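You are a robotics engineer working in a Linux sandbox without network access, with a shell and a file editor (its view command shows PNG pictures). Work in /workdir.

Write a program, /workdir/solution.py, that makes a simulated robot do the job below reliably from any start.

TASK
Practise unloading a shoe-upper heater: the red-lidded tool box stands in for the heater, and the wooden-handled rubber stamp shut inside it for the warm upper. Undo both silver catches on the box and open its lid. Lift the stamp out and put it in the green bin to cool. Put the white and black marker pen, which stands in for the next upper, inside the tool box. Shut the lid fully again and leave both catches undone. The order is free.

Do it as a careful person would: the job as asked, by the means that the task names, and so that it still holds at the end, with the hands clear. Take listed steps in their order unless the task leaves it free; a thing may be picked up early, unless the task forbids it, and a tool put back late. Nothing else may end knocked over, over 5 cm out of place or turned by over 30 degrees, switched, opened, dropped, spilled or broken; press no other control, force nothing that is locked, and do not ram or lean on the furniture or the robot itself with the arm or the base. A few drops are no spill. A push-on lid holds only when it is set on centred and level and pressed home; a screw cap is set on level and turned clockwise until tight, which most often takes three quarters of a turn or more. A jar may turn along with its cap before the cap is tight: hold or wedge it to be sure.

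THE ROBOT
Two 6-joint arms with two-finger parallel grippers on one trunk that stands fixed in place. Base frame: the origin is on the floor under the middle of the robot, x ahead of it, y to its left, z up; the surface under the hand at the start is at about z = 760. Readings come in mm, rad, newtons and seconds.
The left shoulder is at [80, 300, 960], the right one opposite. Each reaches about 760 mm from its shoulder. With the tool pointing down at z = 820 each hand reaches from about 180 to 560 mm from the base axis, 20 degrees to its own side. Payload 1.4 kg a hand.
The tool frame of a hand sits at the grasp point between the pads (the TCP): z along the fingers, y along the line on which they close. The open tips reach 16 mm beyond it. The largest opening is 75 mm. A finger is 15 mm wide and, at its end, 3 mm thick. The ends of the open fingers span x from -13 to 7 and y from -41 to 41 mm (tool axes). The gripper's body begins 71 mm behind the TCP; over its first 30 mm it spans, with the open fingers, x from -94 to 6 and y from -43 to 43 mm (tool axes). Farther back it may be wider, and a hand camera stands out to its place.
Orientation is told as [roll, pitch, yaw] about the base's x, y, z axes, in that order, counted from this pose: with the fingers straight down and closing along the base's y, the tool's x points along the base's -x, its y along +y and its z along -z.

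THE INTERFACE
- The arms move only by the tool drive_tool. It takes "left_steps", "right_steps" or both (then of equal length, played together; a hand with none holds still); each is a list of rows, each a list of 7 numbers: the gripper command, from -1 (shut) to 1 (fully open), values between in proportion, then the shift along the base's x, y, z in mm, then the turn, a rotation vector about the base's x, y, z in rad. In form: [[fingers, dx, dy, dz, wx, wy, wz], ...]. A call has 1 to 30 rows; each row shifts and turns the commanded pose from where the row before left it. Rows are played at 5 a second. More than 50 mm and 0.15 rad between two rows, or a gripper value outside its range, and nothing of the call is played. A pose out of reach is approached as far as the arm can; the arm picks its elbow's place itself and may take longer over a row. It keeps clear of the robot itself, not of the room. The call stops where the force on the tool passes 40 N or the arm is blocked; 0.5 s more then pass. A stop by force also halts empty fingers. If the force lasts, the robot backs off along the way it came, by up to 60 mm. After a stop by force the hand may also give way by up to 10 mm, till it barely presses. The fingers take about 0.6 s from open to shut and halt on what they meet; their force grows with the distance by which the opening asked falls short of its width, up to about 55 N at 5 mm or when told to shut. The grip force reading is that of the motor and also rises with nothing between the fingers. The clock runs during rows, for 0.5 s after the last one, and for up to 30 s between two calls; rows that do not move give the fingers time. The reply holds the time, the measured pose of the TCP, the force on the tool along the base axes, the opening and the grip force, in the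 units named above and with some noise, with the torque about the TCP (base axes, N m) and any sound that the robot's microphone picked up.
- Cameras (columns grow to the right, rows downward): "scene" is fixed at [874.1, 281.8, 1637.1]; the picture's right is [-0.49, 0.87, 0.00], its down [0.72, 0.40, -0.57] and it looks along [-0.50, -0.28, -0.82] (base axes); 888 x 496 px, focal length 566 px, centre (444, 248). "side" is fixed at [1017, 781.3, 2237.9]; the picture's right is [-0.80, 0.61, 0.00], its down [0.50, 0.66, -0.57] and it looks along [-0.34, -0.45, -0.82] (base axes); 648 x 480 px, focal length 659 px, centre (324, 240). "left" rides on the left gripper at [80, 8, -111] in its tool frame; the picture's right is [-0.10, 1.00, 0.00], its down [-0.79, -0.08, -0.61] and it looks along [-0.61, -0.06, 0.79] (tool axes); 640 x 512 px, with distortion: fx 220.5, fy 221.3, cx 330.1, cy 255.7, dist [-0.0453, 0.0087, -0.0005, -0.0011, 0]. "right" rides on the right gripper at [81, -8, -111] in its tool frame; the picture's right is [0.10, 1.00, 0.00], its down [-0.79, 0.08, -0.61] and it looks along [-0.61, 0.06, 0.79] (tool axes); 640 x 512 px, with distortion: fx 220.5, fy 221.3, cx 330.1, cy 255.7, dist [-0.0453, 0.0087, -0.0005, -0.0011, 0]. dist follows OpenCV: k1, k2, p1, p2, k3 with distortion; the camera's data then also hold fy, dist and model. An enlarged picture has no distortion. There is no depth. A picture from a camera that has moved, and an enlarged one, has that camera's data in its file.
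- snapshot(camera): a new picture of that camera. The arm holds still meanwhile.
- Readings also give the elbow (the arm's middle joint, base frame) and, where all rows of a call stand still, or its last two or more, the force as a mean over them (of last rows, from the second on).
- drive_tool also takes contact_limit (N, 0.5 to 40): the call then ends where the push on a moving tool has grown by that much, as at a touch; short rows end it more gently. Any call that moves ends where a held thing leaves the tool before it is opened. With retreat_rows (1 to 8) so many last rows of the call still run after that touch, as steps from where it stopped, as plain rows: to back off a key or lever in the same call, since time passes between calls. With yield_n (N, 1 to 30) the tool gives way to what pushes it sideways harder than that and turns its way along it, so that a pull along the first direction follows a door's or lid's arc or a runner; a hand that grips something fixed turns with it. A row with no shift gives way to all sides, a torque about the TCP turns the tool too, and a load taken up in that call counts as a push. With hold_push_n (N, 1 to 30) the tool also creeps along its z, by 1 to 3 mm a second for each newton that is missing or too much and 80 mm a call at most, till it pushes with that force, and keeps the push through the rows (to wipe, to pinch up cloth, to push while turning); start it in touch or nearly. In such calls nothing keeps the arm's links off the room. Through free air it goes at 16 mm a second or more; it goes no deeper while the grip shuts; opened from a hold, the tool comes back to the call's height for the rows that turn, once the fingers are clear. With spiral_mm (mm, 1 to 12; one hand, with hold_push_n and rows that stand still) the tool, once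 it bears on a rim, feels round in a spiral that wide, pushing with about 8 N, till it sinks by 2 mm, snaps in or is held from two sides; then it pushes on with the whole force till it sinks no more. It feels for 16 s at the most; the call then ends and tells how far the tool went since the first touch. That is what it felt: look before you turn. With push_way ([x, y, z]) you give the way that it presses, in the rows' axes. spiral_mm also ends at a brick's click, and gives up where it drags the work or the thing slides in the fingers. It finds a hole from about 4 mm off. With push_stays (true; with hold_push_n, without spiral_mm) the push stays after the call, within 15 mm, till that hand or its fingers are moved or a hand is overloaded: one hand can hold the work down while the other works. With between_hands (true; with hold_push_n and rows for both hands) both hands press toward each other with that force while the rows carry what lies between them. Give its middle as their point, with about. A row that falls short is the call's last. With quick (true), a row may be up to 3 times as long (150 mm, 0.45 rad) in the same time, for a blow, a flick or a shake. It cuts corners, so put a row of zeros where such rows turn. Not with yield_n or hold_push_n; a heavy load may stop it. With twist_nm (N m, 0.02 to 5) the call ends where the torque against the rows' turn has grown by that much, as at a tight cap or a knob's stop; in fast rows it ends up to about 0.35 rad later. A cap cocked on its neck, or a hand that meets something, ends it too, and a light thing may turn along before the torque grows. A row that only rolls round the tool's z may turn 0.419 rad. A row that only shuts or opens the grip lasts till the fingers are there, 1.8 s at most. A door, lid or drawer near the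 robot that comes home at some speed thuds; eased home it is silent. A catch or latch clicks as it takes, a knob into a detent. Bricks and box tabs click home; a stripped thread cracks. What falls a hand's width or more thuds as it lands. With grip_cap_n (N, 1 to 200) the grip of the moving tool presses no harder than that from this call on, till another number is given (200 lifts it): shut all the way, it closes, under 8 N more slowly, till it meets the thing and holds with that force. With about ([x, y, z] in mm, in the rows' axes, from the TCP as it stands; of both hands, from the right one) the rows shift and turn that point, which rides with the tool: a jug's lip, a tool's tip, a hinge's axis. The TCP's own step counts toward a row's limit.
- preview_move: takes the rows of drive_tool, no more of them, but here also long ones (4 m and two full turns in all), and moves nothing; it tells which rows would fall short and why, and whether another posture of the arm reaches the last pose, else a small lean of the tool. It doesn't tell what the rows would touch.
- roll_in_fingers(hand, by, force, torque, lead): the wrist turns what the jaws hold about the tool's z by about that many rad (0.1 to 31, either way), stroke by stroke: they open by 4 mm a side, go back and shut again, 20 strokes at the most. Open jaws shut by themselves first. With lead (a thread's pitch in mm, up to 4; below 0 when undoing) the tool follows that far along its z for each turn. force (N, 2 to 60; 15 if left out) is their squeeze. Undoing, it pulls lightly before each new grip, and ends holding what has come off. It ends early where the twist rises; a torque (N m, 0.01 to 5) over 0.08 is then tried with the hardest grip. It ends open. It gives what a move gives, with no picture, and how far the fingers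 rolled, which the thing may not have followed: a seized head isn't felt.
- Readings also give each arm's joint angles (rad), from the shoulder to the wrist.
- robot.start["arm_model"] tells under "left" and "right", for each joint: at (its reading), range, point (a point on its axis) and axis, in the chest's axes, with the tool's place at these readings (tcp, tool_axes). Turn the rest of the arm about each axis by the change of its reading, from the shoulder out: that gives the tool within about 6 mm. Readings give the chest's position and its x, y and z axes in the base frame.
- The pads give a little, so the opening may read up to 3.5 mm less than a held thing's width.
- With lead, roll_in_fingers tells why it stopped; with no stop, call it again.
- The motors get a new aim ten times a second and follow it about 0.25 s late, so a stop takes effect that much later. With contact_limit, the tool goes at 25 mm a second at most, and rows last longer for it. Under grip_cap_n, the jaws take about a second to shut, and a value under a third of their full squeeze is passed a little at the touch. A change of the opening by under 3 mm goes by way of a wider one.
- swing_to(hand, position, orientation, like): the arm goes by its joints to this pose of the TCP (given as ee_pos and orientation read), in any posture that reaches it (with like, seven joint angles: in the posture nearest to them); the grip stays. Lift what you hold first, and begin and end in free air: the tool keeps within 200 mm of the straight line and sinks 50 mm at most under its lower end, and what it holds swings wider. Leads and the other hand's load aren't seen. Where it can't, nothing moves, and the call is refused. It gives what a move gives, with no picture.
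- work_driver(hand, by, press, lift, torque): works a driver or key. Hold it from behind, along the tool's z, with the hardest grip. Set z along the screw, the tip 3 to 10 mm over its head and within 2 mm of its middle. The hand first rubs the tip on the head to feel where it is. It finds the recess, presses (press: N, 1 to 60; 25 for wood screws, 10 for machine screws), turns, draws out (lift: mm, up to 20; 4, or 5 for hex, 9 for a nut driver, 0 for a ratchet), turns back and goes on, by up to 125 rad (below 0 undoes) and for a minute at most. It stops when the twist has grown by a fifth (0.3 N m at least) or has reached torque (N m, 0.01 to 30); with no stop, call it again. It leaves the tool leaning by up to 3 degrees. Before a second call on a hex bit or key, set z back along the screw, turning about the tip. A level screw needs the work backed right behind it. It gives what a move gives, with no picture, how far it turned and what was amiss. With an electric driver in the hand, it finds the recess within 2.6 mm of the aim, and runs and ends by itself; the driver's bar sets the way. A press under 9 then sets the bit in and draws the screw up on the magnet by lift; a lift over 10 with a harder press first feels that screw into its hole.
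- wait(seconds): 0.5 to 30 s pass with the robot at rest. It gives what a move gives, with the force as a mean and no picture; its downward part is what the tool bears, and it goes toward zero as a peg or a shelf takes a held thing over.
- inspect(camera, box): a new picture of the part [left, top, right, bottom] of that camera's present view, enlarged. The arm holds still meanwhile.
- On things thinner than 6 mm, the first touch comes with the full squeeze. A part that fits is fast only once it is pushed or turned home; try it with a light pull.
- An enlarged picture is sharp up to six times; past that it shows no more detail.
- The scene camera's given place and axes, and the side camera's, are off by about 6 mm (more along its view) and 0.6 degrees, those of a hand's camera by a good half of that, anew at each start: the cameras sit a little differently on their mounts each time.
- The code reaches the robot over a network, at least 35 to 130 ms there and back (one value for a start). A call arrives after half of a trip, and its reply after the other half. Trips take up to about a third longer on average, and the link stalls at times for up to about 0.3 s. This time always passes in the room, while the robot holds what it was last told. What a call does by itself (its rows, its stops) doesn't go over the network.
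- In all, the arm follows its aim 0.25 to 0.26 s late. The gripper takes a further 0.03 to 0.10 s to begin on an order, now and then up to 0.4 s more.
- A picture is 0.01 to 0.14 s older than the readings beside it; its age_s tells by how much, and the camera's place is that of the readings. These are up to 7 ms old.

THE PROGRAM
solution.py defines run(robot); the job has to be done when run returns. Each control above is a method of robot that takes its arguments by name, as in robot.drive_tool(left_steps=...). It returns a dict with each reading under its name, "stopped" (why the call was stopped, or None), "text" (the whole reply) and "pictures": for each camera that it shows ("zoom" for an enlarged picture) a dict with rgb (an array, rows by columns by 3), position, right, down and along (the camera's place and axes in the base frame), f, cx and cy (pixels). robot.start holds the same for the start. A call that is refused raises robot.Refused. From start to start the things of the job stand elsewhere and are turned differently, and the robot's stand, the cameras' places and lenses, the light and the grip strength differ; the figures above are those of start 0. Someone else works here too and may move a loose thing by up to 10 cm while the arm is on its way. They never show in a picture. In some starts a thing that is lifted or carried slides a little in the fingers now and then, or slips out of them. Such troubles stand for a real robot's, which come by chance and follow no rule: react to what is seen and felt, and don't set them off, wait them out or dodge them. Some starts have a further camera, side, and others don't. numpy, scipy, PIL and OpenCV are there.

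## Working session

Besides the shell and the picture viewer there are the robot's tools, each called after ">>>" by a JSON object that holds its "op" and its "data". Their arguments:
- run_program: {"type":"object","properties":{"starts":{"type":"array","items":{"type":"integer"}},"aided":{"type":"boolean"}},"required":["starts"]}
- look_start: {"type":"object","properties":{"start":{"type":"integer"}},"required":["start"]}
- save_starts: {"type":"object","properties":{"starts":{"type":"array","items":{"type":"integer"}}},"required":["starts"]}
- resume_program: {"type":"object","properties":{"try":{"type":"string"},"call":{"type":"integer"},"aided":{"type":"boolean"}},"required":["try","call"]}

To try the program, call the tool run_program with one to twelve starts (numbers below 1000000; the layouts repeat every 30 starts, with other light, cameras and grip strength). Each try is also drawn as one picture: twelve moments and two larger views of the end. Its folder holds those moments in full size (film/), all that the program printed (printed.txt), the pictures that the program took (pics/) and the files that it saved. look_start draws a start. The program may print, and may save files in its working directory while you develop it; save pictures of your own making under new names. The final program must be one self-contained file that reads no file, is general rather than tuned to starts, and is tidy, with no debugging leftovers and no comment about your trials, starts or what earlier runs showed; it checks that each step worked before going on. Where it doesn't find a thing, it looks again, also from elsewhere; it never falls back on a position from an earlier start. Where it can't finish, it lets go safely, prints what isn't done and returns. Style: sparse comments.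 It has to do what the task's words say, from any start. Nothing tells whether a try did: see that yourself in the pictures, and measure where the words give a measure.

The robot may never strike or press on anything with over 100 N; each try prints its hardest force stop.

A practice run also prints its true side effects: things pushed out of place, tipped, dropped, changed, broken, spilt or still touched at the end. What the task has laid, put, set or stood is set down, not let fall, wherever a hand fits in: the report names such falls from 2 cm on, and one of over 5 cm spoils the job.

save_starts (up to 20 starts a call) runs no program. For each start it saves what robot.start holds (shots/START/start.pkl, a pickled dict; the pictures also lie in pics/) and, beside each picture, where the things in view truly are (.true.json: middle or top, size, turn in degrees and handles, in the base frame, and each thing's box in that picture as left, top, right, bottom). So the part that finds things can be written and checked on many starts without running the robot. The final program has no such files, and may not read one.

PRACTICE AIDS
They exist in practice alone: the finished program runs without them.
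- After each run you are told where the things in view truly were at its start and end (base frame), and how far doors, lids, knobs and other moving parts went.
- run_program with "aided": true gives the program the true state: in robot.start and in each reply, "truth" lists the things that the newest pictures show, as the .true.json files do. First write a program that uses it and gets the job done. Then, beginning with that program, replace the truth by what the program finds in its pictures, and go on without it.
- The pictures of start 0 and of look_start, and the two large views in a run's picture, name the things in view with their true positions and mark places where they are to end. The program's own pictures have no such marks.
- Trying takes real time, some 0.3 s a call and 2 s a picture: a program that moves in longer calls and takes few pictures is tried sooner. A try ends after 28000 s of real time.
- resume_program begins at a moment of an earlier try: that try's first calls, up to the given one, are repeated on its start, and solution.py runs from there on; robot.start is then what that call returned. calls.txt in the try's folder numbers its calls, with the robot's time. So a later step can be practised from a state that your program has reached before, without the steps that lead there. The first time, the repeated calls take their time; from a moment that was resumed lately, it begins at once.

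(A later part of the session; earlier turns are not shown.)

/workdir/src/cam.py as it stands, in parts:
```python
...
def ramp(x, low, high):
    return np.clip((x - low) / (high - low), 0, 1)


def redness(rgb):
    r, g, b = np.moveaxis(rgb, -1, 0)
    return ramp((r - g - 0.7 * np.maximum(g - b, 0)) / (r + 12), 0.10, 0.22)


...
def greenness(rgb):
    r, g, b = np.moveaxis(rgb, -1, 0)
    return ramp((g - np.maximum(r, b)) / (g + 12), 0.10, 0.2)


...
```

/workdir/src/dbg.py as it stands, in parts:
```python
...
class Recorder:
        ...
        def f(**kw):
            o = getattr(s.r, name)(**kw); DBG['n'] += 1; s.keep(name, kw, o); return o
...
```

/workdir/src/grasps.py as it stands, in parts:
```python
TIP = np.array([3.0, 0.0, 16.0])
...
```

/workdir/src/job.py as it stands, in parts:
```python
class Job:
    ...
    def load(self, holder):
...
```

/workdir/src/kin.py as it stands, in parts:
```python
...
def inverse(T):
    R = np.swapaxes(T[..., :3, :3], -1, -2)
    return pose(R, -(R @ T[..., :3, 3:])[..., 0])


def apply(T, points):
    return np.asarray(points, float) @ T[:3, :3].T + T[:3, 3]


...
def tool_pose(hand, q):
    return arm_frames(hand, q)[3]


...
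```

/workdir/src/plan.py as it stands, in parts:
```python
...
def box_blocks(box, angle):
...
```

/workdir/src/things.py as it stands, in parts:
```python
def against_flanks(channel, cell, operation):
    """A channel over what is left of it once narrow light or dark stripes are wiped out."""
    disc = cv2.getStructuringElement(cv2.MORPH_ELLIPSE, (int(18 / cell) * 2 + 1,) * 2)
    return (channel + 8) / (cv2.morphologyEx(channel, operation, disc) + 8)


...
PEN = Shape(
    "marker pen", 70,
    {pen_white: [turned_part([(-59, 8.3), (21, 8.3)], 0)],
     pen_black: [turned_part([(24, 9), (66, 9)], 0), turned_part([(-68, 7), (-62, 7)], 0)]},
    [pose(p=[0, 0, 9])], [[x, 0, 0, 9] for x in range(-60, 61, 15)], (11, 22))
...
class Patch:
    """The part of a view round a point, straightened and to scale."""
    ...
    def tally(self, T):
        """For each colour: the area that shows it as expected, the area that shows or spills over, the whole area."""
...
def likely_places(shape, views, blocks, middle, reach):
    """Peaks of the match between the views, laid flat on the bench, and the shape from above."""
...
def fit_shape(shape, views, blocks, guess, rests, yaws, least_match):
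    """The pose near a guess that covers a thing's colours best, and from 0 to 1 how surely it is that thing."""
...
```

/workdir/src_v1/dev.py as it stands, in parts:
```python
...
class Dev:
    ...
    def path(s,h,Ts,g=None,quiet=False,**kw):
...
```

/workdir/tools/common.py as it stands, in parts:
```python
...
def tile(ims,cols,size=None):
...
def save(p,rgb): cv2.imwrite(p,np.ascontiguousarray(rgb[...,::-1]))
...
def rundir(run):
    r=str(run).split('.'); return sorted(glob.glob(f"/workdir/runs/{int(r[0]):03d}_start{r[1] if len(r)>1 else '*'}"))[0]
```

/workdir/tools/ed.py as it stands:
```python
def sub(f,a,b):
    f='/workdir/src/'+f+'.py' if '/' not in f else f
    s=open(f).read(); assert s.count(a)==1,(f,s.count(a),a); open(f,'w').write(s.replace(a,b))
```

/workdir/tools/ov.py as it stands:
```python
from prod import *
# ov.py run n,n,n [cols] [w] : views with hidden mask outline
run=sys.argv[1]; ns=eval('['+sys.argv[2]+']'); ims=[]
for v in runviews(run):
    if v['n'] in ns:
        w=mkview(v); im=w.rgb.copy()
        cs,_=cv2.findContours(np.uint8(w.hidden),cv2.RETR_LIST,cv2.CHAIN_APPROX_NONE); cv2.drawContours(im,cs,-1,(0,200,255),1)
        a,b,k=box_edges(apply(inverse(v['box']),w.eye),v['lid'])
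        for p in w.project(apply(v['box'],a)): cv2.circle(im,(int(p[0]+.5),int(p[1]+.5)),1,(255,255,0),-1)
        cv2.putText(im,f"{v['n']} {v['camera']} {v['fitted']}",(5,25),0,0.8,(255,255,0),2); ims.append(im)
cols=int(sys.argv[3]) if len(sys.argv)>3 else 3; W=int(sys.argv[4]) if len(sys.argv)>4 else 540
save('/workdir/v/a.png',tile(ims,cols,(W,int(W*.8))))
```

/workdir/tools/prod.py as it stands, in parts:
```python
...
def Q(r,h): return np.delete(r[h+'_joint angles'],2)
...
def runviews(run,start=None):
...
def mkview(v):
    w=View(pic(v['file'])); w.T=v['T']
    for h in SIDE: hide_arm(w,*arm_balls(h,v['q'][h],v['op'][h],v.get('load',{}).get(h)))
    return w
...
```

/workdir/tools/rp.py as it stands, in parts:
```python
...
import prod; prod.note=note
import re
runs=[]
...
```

View /workdir/v/a.png

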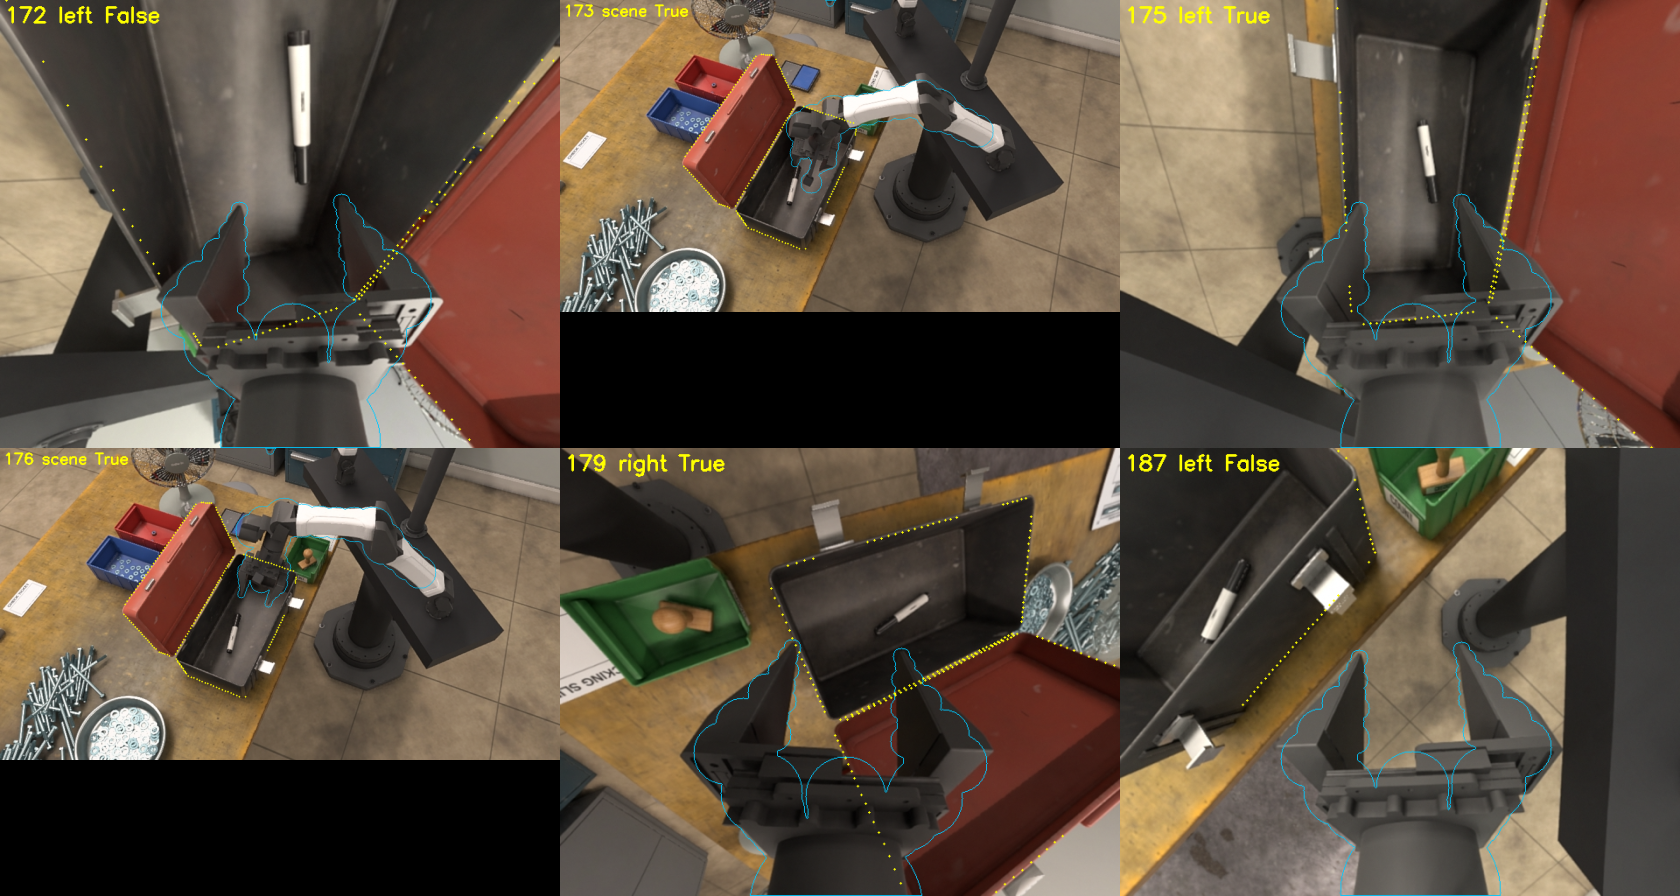

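```bash
cd /workdir/tools; cat > ev3.py <<'E'
from prod import *
import re
# pen-in-box verification views of runs
def cases(runs):
    for r in runs:
        for d in sorted(glob.glob(f'/workdir/runs/{r:03d}_*')):
            run=f"{r}.{d.split('start')[-1]}"; L=open(d+'/notes.txt').read().split('\n')
            sd=[i for i,l in enumerate(L) if ' set down ' in l and 'cheapest' not in l]
            if not sd: continue
            nx=[l for l in L[sd[-1]:] if ' again marker pen' in l]
            if not nx: continue
            n=int(nx[0].split()[0]); V=[v for v in runviews(run) if v['n'] in (n-1,n)]
            if V[-1]['lid']<1: continue
            yield run,V
if __name__=='__main__':
  ims=[]
  for run,V in cases([27,32,34,35]):
    views=[mkview(v) for v in V]; B=V[-1]['box']; blocks=box_blocks(B,V[-1]['lid'])
    g=likely_places(PEN,views,blocks,B[:3,3],140)
    fits=[fit_shape(PEN,views,blocks,x,PEN.rests,[0.],0.) for x in g]
    T,s=max(fits,key=lambda f:f[1])
    P=[Patch(PEN,v,T[:3,3],blocks) for v in views]; t=sum(p.tally(T) for p in P)
    right,shown,whole=t.T
    print(run,apply(inverse(B),T[:3,3]).round(0),'match',((right+.03*whole)/(shown+.06*whole)).round(2),'right',(right/whole).round(2),'shown',(shown/whole).round(2),[round(f[1],2) for f in fits])
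    if run in sys.argv[1:]:
        for p in P: ims+= [np.uint8(np.dstack([e*127+128]*3)) for e in p.evidence]
  if ims: save('/workdir/v/a.png',tile(ims,4,(300,300)))
E
np=1 python3 - <<'E'
import sys; sys.argv=['x','35.26','32.11','34.20']
import numpy as np
exec(open('ev3.py').read().replace("import re","np.set_printoptions(precision=2)"))
E
```

```text
27.2 [ 15. -28.  13.] match [0.94 0.73] right [0.95 0.52] shown [0.98 0.7 ] [np.float64(0.77)]
27.3 [15. -7. 13.] match [0.87 0.86] right [0.89 0.84] shown [1.01 0.95] [np.float64(0.83)]
27.4 [-14.   4.  13.] match [0.69 0.66] right [0.58 0.74] shown [0.82 1.1 ] [np.float64(0.58), np.float64(0.0), np.float64(0.0)]
27.5 [-34.  50.  13.] match [0.84 0.47] right [0.67 0.76] shown [0.78 1.62] [np.float64(0.58)]
27.7 [63. 95.  9.] match [0.22 0.5 ] right [0.   0.06] shown [0.07 0.13] [np.float64(0.0), np.float64(0.0), np.float64(0.0), np.float64(0.0), np.float64(0.0)]
27.8 [10.  7. 13.] match [0.83 0.78] right [0.74 0.97] shown [0.87 1.23] [np.float64(0.78), np.float64(0.2)]
32.10 [-10.   6.  13.] match [0.82 0.79] right [0.86 0.97] shown [1.03 1.2 ] [np.float64(0.79), np.float64(0.21)]
32.11 [-36.  14.  13.] match [0.92 0.17] right [0.91 0.15] shown [0.96 0.99] [np.float64(0.35)]
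32.12 [ 39. -17.  13.] match [0.93 0.75] right [0.89 0.83] shown [0.93 1.09] [np.float64(0.8)]
32.13 [ -1. -14.  13.] match [0.94 0.88] right [0.96 0.87] shown [1.   0.96] [np.float64(0.89)]
32.14 [33. 22. 13.] match [0.93 0.69] right [0.97 0.95] shown [1.   1.36] [np.float64(0.78)]
32.6 [-26.  -5.  13.] match [0.91 0.72] right [0.9  0.96] shown [0.96 1.31] [np.float64(0.79)]
32.7 [46. 40. 13.] match [0.91 0.4 ] right [0.75 0.39] shown [0.79 0.97] [np.float64(0.53)]
32.9 [43.  6. 13.] match [0.84 0.75] right [0.83 1.  ] shown [0.96 1.3 ] [np.float64(0.78), np.float64(0.19)]
34.15 [33. 60. 13.] match [0.85 0.54] right [0.87 0.75] shown [1.   1.39] [np.float64(0.64)]
34.16 [10.  8. 13.] match [0.91 0.67] right [0.84 0.83] shown [0.89 1.22] [np.float64(0.74)]
34.17 [-12.  22.  13.] match [0.91 0.75] right [0.83 0.99] shown [0.88 1.3 ] [np.float64(0.81)]
34.18 [44.  0. 13.] match [0.78 0.78] right [0.68 0.96] shown [0.86 1.22] [np.float64(0.74), np.float64(0.16)]
34.20 [ 6. 19. 13.] match [0.93 0.35] right [0.96 0.35] shown [1.   1.02] [np.float64(0.52)]
34.27 [-42.  12.  13.] match [0.82 0.59] right [0.97 0.76] shown [1.15 1.27] [np.float64(0.67), np.float64(0.2)]
35.19 [-16.  20.  13.] match [0.95 0.56] right [0.93 0.7 ] shown [0.95 1.23] [np.float64(0.7)]
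35.21 [ 0.  9. 13.] match [0.84 0.73] right [0.9  0.89] shown [1.05 1.2 ] [np.float64(0.76)]
35.22 [20. -4. 13.] match [0.91 0.7 ] right [0.95 0.76] shown [1.02 1.07] [np.float64(0.76)]
35.23 [-15.   1.  13.] match [0.89 0.81] right [0.93 1.  ] shown [1.02 1.21] [np.float64(0.83)]
35.26 [-16.  22.  13.] match [0.95 0.13] right [0.98 0.11] shown [1.   0.99] [np.float64(0.32)]
35.28 [49. 22. 13.] match [0.77 0.83] right [0.95 0.93] shown [1.21 1.1 ] [np.float64(0.78)]
```

View /workdir/v/a.png

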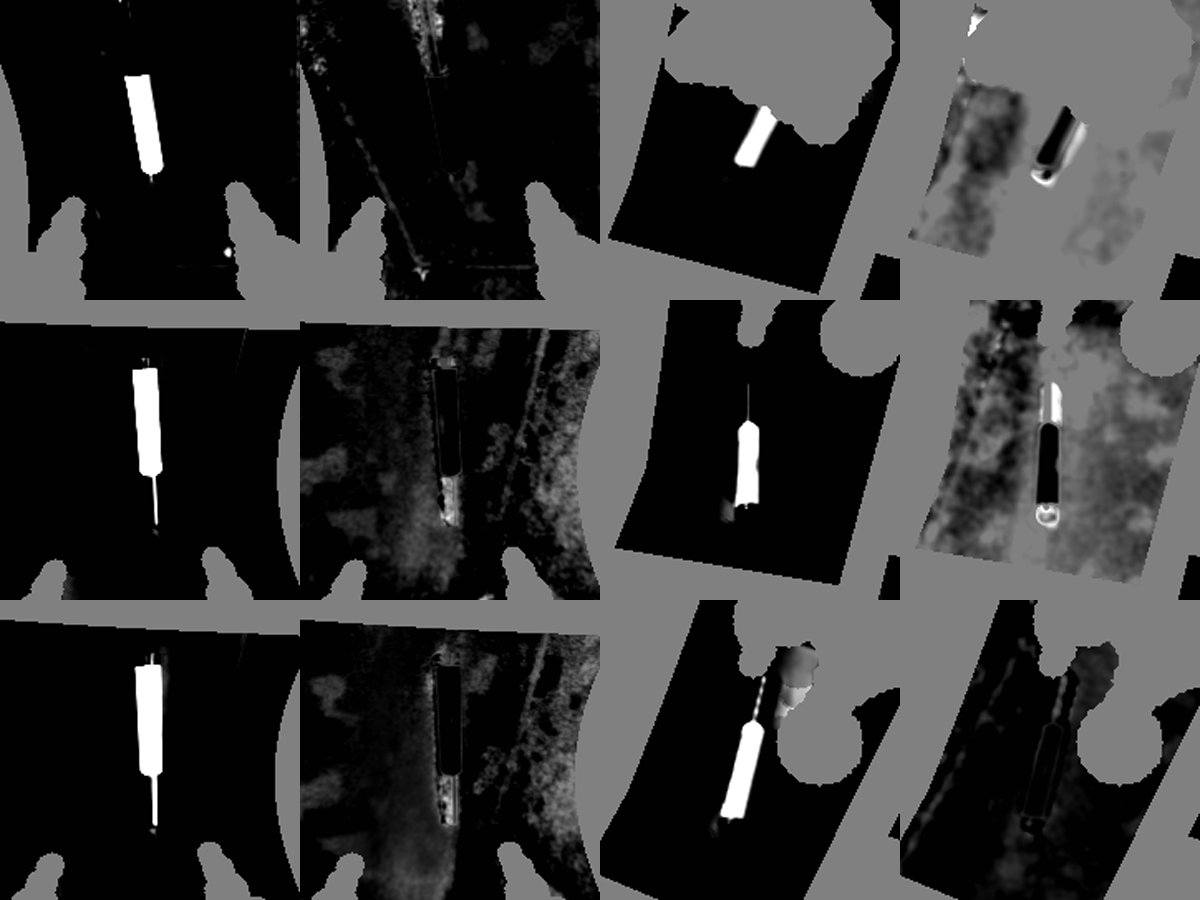

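```bash
cd /workdir/tools; python3 - <<'E'
from ed import sub
sub('things','''    darker = ramp(against_flanks(rgb[..., 0], cell, cv2.MORPH_CLOSE), 0.75, 0.55)
    return grey * ramp(rgb.max(-1), 170, 110) * np.where(on_bench, 1, (1 + darker) / 2)''','''    darker = ramp(against_flanks(rgb[..., 0], cell, cv2.MORPH_CLOSE), 0.68, 0.5)
    on_floor = (1 + darker) / 2 * (1 - redness(rgb)) * (1 - greenness(rgb))
    return ramp(rgb.max(-1), 170, 110) * np.where(on_bench, grey, on_floor)''')
E
sed -i 's/\[round(f\[1\],2) for f in fits\]/[round(float(f[1]),2) for f in fits]/; s/^import re/np.set_printoptions(precision=2)/' ev3.py; python3 ev3.py; cd ..; ./nn 35.28 60 125 | grep -v "@" | grep -v "green bin \[" | head -50
```

```text
27.2 [ 15. -28.  13.] match [0.94 0.79] right [0.95 0.52] shown [0.98 0.64] [0.8]
27.3 [16. -7. 13.] match [0.86 0.87] right [0.9  0.83] shown [1.02 0.93] [0.84]
27.4 [-14.   4.  13.] match [0.69 0.69] right [0.58 0.73] shown [0.83 1.04] [0.6, 0.0]
27.5 [ 3. 51. 13.] match [0.83 0.65] right [0.64 0.92] shown [0.74 1.41] [0.7]
27.7 [62. 95.  9.] match [0.24 0.59] right [0.   0.08] shown [0.06 0.12] [0.0, 0.0, 0.0, 0.0, 0.0]
27.8 [10.  7. 13.] match [0.83 0.83] right [0.74 0.97] shown [0.87 1.15] [0.8, 0.22]
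32.10 [-10.   6.  13.] match [0.81 0.85] right [0.88 0.97] shown [1.06 1.11] [0.82, 0.21]
32.11 [ 3.  9. 13.] match [0.92 0.71] right [0.9  0.88] shown [0.95 1.22] [0.79]
32.12 [ 40. -17.  13.] match [0.92 0.83] right [0.88 0.84] shown [0.93 0.98] [0.84]
32.13 [ -1. -14.  13.] match [0.94 0.91] right [0.96 0.88] shown [1.   0.93] [0.91]
32.14 [33. 22. 13.] match [0.93 0.8 ] right [0.96 0.95] shown [1.   1.16] [0.85]
32.6 [-26.  -5.  13.] match [0.91 0.86] right [0.9  0.96] shown [0.96 1.09] [0.86]
32.7 [46. 40. 13.] match [0.92 0.81] right [0.75 0.93] shown [0.79 1.12] [0.82]
32.9 [43.  6. 13.] match [0.84 0.85] right [0.83 1.  ] shown [0.96 1.15] [0.83, 0.2]
34.15 [33. 60. 13.] match [0.85 0.63] right [0.87 1.  ] shown [1.   1.56] [0.72]
34.16 [10.  8. 13.] match [0.91 0.73] right [0.84 0.83] shown [0.89 1.11] [0.77]
34.17 [-12.  22.  13.] match [0.89 0.83] right [0.81 1.  ] shown [0.89 1.18] [0.83]
34.18 [47.  1. 13.] match [0.79 0.83] right [0.7  0.97] shown [0.86 1.14] [0.77, 0.17]
34.20 [ 6. 19. 13.] match [0.93 0.8 ] right [0.96 0.92] shown [1.   1.12] [0.87]
34.27 [-42.  11.  13.] match [0.82 0.65] right [0.97 0.76] shown [1.16 1.15] [0.7]
35.19 [-16.  20.  13.] match [0.95 0.69] right [0.93 0.7 ] shown [0.95 1.  ] [0.78]
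35.21 [ 0.  9. 13.] match [0.84 0.81] right [0.9  0.89] shown [1.05 1.07] [0.8]
35.22 [22. -4. 13.] match [0.9  0.77] right [0.94 0.84] shown [1.02 1.07] [0.82]
35.23 [-15.   1.  13.] match [0.89 0.86] right [0.93 1.  ] shown [1.02 1.13] [0.86]
35.26 [-18.  21.  13.] match [0.95 0.71] right [0.97 0.88] shown [1.   1.22] [0.81]
35.28 [49. 21. 13.] match [0.79 0.84] right [0.94 0.98] shown [1.17 1.14] [0.79]
62 snap 8 [112.9 -157.5 108.1]
68 catch 112.0 0.83 box [583.4 -10] -134.8 true [577 -11] -135.0 [0.1, 80.0, -0.0]
73 come_to_box 2 True
73 catch -112.0 3.18 box [582.9 -9.4] -134.9 true [577 -11] -135.0 [0.1, 80.0, -0.0]
82 stopped stopped in row 1 (left hand): the force on the tool passed its limit at 40 N (the readings are from after the stop); the commanded pose is now the measured one
82 TROUBLE the left arm was stopped: stopped in row 1 (left hand): the force on the tool passed its limit at 40 N (the readings are from after the stop); the commanded po
82 == checkpoint
87 come_to_box 2 True
87 catch 112.0 0.9 box [582.8 -9.5] -134.9 true [577 -11] -135.0 [80.0, 80.0, -0.0]
91 come_to_box 2 True
91 catch -112.0 0.83 box [582.8 -9.3] -134.9 true [577 -11] -135.0 [80.0, 80.0, -0.0]
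91 stroke left [0 -90 0 0 80]
95 come_to_box 2 True
121 read_lid [0.0, 0.99]
121 place_box [3, 3, 0.012] box [580.4 -9.7] -134.7 true [574 -9] -135.0 [80.0, 80.0, 105.0]
121 == checkpoint
124 stamp [546.5 -44.2 803] match 0.85 share 0.88 [2217, 1154, 1235]
124 stamp [175 -359.1 776] match 0.84 share 0.21 [439, 446, 392]
124 seek stamp [48.4 0.3 43] up 1.0 err [8.5 -0.2 0] yaw -0
124 == checkpoint
124 grasp right 6796 [-3 -5.2 23.2] z [-1.5 2.1 -9.7] y [-8.9 4 2.2]
```

```bash
cd /workdir/tools; cat > cl.py <<'E'
from prod import *
np.set_printoptions(precision=1,suppress=True,linewidth=200)
run=sys.argv[1]; d=rundir(run); L=pickle.load(open(d+'/log.pkl','rb')); a,b=int(sys.argv[2]),int(sys.argv[3])
n0=min([int(os.path.basename(f)[:-5]) for f in glob.glob(d+'/[0-9]*.ckpt')]+[10**6])%10**6
for n in range(a,b+1):
    name,kw,c=L['calls'][n-n0]
    if name!='drive_tool': print(n,name,kw); continue
    h='left' if 'left_steps' in kw else 'right'; v=[v for v in L['views'] if v['n']<=n][-1]; B=v['box']
    now=[x[2] for x in L['calls'][:v['n']-n0+1] if 'left_opening' in x[2]][-1]
    T=tool_pose(h,Q(c,h)+v['q'][h]-Q(now,h)); rows=np.array(kw[h+'_steps'])
    print(n,h[0],len(rows),'cmd',rows[:,1:4].sum(0)@B[:3,:3],'tip',apply(inverse(B)@T,TIP),'F',np.array(c[h+'_wrist_force'])@B[:3,:3],'op',c[h+'_opening'],'t',c['time_s'],(c['stopped'] or '')[:30])
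E
python3 cl.py 35.28 74 84; ../nn 35.28 0 70 | grep -E "snap|catch"; grep -h "snap" ../runs/03[245]*/notes.txt | awk '{print $3}' | sort | uniq -c
```

```text
74 l 3 cmd [0. 0. 0.] tip [-110.3 -148.9  202.8] F [ 0.6 -0.6  1. ] op 0.0 t 143.1 
75 l 5 cmd [ -1.8  27.7 -48. ] tip [-112.7 -123.6  157.5] F [-0.6  0.4  1.4] op 0.0 t 144.7 
76 snapshot {'camera': 'left'}
77 l 1 cmd [-0.1  5.4  3.6] tip [-111.9 -120.4  157.8] F [ 2.8 -4.  -0.5] op 0.0 t 145.8 
78 l 3 cmd [  0.   -5.6 -20.2] tip [-114.2 -120.   146.2] F [-0.6  1.3  3.3] op 0.0 t 147.1 
79 l 1 cmd [  7.2  -9.5 -17.9] tip [-112.9 -120.   145. ] F [-3.2  3.8  7.9] op 0.0 t 148.0 
80 l 1 cmd [  4.  -14.9 -15.4] tip [-114.9 -122.8  143.4] F [-0.6  0.6  6.7] op 0.0 t 148.9 
81 l 1 cmd [ 2.9 -7.6 -9.1] tip [-112.8 -130.9  138.8] F [-2.  -0.1 10.1] op 0.0 t 149.7 
82 l 1 cmd [ 4.  -9.7 -9.4] tip [-108.9 -158.1  100.7] F [ 1.  -0.7 -0.4] op 0.0 t 150.7 stopped in row 1 (left hand): 
83 l 3 cmd [0. 0. 0.] tip [-108.7 -158.4  100.1] F [-2.3  1.6  0.3] op 74.7 t 152.4 
84 l 12 cmd [220.9   3.3  99.2] tip [ 111.5 -152.3  196.7] F [-2.3  4.9  1. ] op 74.7 t 155.5 
52 catch 112.0 3.13 box [583 -9.9] -134.9 true [576 -11] -135.0 [0.1, 0.1, -0.0]
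62 snap 8 [112.9 -157.5 108.1]
68 catch 112.0 0.83 box [583.4 -10] -134.8 true [577 -11] -135.0 [0.1, 80.0, -0.0]
      1 10
      2 5
     23 6.5
     18 8
```

```bash
cd /workdir; ./nn 35.57 0 140 | grep -v "@" | grep -vE "(green bin|marker pen) \[.*match" | head -70; ls runs/035_start57 | grep -v ckpt
```

```text
0 == checkpoint
18 survey green bin [319 -80.9 35] up 1.0 err [4.6 -0.4 0] yaw 1
18 survey marker pen [135.7 173.4 9] up 1.0 err [10 7.7 0] yaw -2
18 == checkpoint
18 slide left 0 -20 20 180
22 come_to_box 5 True
25 handle 22.3 [-0.4 -1.4 -3.3]
26 slid 22.3 [2 -21.7 2.2] [-4 11.3 0.7]
32 read_lid [0.89, 0.03]
32 place_box [3, 3, 0.012] box [563.7 129.4] -90.6 true [557 128.8] -91.0 [0.1, 0.1, -0.0]
32 == checkpoint
32 grasp right 29859 [-29.7 0 45.3] z [-5.3 5.3 -6.6] y [-4.1 -8.4 -3.4]
36 again green bin [396.9 -65.5 35] up 1.0 err [7.9 0.2 0] yaw -1
36 again marker pen [204 196.7 9] up 1.0 err [23.2 15.2 0] yaw -1
36 grasp right 32183 [-36.8 0 53.5] z [-5.1 5.7 -6.4] y [-3.9 -8.2 -4.2]
40 again green bin [395.5 -67.7 35] up 1.0 err [5.7 1.6 0] yaw -1
40 again marker pen False
40 grasp right 32183 [-36.8 0 53.5] z [-5.1 5.7 -6.4] y [-3.9 -8.2 -4.2]
43 down [3.2 -6.2 6.8]
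44 gripped 0.0 [-0.7 -2.7 -1.7]
46 TROUBLE the grip missed the marker pen
46 == checkpoint
47 grasp right 32183 [-36.8 0 53.5] z [-5.1 5.7 -6.4] y [-3.9 -8.2 -4.2]
49 again green bin [397.5 -65.1 35] up 1.0 err [8.5 -0.5 0] yaw -1
49 again marker pen [256.6 279.8 9] up 1.0 err [15.8 9.8 -1] yaw 2
49 TROUBLE the marker pen can't be grasped where it lies
49 == checkpoint
52 seek marker pen [262.1 271.9 9] up 1.0 err [8.4 4.4 -1] yaw -1
52 == checkpoint
52 TROUBLE the marker pen can't be grasped where it lies
52 == checkpoint
54 seek marker pen [262.9 271.6 9] up 1.0 err [8.4 3.7 -1] yaw -1
54 == checkpoint
54 TROUBLE the marker pen can't be grasped where it lies
54 == checkpoint
57 seek marker pen [263 272.1 9] up 1.0 err [9.1 3.7 -1] yaw -1
57 == checkpoint
57 TROUBLE the marker pen can't be grasped where it lies
57 == checkpoint
57 == checkpoint
57 slide left -45 -10 20 180
62 come_to_box 4 True
65 handle 21.0 [-2.3 1.4 0.3]
66 stopped stopped in row 5 (left hand): the held thing left the tool; the commanded pose is now the measured one
72 read_lid [0.92, 0.02]
72 place_box [3, 3, 0.012] box [569.9 122.4] -90.8 true [562 122.8] -91.0 [0.0, 0.0, -0.0]
72 TROUBLE the left arm was stopped: stopped in row 5 (left hand): the held thing left the tool; the commanded pose is now the measured one
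72 == checkpoint
72 slide left -45 -10 20 180
76 come_to_box 3 True
79 handle 0.0 [-6.8 3 4.3]
85 read_lid [0.93, 0.01]
85 place_box [3, 3, 0.012] box [570.6 122.7] -91.0 true [563 122.8] -91.0 [0.0, 0.0, -0.0]
85 TROUBLE the tool box didn't slide as meant
85 == checkpoint
85 slide left -45 -10 20 180
89 come_to_box 8 True
91 handle 22.1 [0.5 2.9 -3.2]
92 slid 22.1 [1.6 27.4 -2.9] [-0.2 -13.9 1]
93 slid 22.1 [2.2 35.7 -6.4] [0.5 -10.5 0.1]
99 read_lid [0.91, 0.02]
99 place_box [3, 3, 0.012] box [572.5 63.2] -89.4 true [565 62.2] -89.0 [0.0, 0.0, -0.0]
103 come_to_box 9 True
103 catch 112.0 2.27 box [572.5 63] -89.4 true [565 62.2] -89.0 [0.0, 0.0, -0.0]
111 settle 4 1.3
115 snap 6.5 [108.2 -151 109.6]
121 catch 112.0 0.95 box [572.7 62.8] -89.3 true [566 63.2] -89.0 [0.0, 80.0, -0.0]
126 come_to_box 4 True
126 catch -112.0 2.55 box [573 63.2] -89.4 true [566 63.2] -89.0 [0.0, 80.0, -0.0]
134 snap 6.5 [-115 -142.4 126.1]
bv.pkl
calls.txt
film
film.png
log.pkl
notes.txt
pics
printed.txt
solution.py
```

```bash
cd /workdir/tools; python3 ov.py 35.57 35,36,39,40,48,49 3 560; cat > pp.py <<'E'
from prod import *
run=sys.argv[1]; d=rundir(run); L=pickle.load(open(d+'/log.pkl','rb')); last=None
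n0=min([int(os.path.basename(f)[:-5]) for f in glob.glob(d+'/[0-9]*.ckpt')]+[10**6])%10**6
for n,(name,kw,c) in enumerate(L['calls']):
    for t in c.get('truth',[]):
        if t['name']==(sys.argv[2] if len(sys.argv)>2 else 'marker pen') and (last is None or np.abs(np.array(t['centre'])-last).max()>2): last=np.array(t['centre']); print(n+n0,name,t['centre'],t['yaw'])
E
python3 pp.py 35.57; python3 cl.py 35.57 33 46; grep -E "^(35|36|39|40) " ../runs/035_start57/notes.txt | grep -E "fit|pen"
```

```text
0 start [735.0, -92.0, 769.0] -125.0
38 drive_tool [824.0, -140.0, 770.0] -117.0
33 l 12 cmd [-202.4 -230.1   73.4] tip [-211.9 -218.8  310.6] F [0.9 5.2 5.6] op 75.1 t 44.4 
34 r 14 cmd [-150.   298.7 -220.8] tip [322.2  89.2 101.7] F [-0.5 -3.1  2.9] op 74.8 t 47.8 
35 snapshot {'camera': 'right'}
36 snapshot {'camera': 'scene'}
37 r 3 cmd [0. 0. 0.] tip [319.   88.1 102. ] F [ 1.  -3.9  0.6] op 42.0 t 51.3 
38 r 7 cmd [-42.7  49.1 -59.1] tip [275.2 137.2  43. ] F [ 2.8 -9.2  1.8] op 42.0 t 53.3 
39 snapshot {'camera': 'right'}
40 snapshot {'camera': 'scene'}
41 r 1 cmd [-0.1 -0.4 -4.2] tip [274.6 139.   39.8] F [ 1.8 -8.8  1. ] op 42.0 t 56.3 
42 r 7 cmd [-24.8  26.3 -30. ] tip [255.7 170.2  15.1] F [  3.7 -11.2   2.9] op 41.9 t 58.3 
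43 r 1 cmd [  0.5  -8.9 -16. ] tip [255.5 169.8  14.5] F [0.4 3.1 2.8] op 41.9 t 59.1 
44 r 3 cmd [0. 0. 0.] tip [251.9 165.7   5.9] F [ 2.1 -7.8  3.6] op 0.0 t 61.4 
45 r 3 cmd [0. 0. 0.] tip [257.3 177.   15.4] F [ 2.  -1.8  1.9] op 42.4 t 63.0 
46 r 11 cmd [ 72.1 -72.9 110.6] tip [321.4  85.8  92.5] F [-1.3  7.8 -0.9] op 42.7 t 65.8 
35    fit n=26 share=0.40 surprise=1 d=[ 0.8 -0.5  1.4] [ 0.1 -0.1 -0.   0. ]
36    fit n=154 share=0.92 surprise=0 d=[-0.2 -0.2  0.1] [-0.  0. -0.  0.]
36    marker pen [760.4 -71.9 769. ] match 0.74 share 0.54 [352]
36    marker pen [890.6 -66.7 769. ] match 0.08 share 0.26 [-245]
36    marker pen [767.2 -60.7 769. ] match 0.25 share 0.29 [12]
36    marker pen [758.2 -76.8 769. ] match 0.76 share 0.54 [346]
36 again marker pen [204.  196.7   9. ] up 1.0 err [23.2 15.2  0. ] yaw -1
36    cheapest the marker pen can't be grasped where it lies [inf, 8.4]
39    fit n=18 share=0.69 surprise=1 d=[ 1.4 -0.7  1.4] [ 0.1 -0.1 -0.   0. ]
40    fit n=147 share=0.91 surprise=0 d=[-0.1 -0.1  0. ] [-0.  0.  0.  0.]
40    marker pen [ 840.8 -130.   769. ] match 0.59 share 0.74 [430]
40    marker pen [860.5 -98.3 769. ] match 0.45 share 0.78 [354]
40    marker pen [ 790.4 -221.1  769. ] match 0.15 share 0.16 [-686]
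40    marker pen [785.4 -43.2 769. ] match 0.07 share 0.00 [-260]
40 again marker pen False
40    cheapest the marker pen can't be grasped where it lies [inf, 8.0]
```

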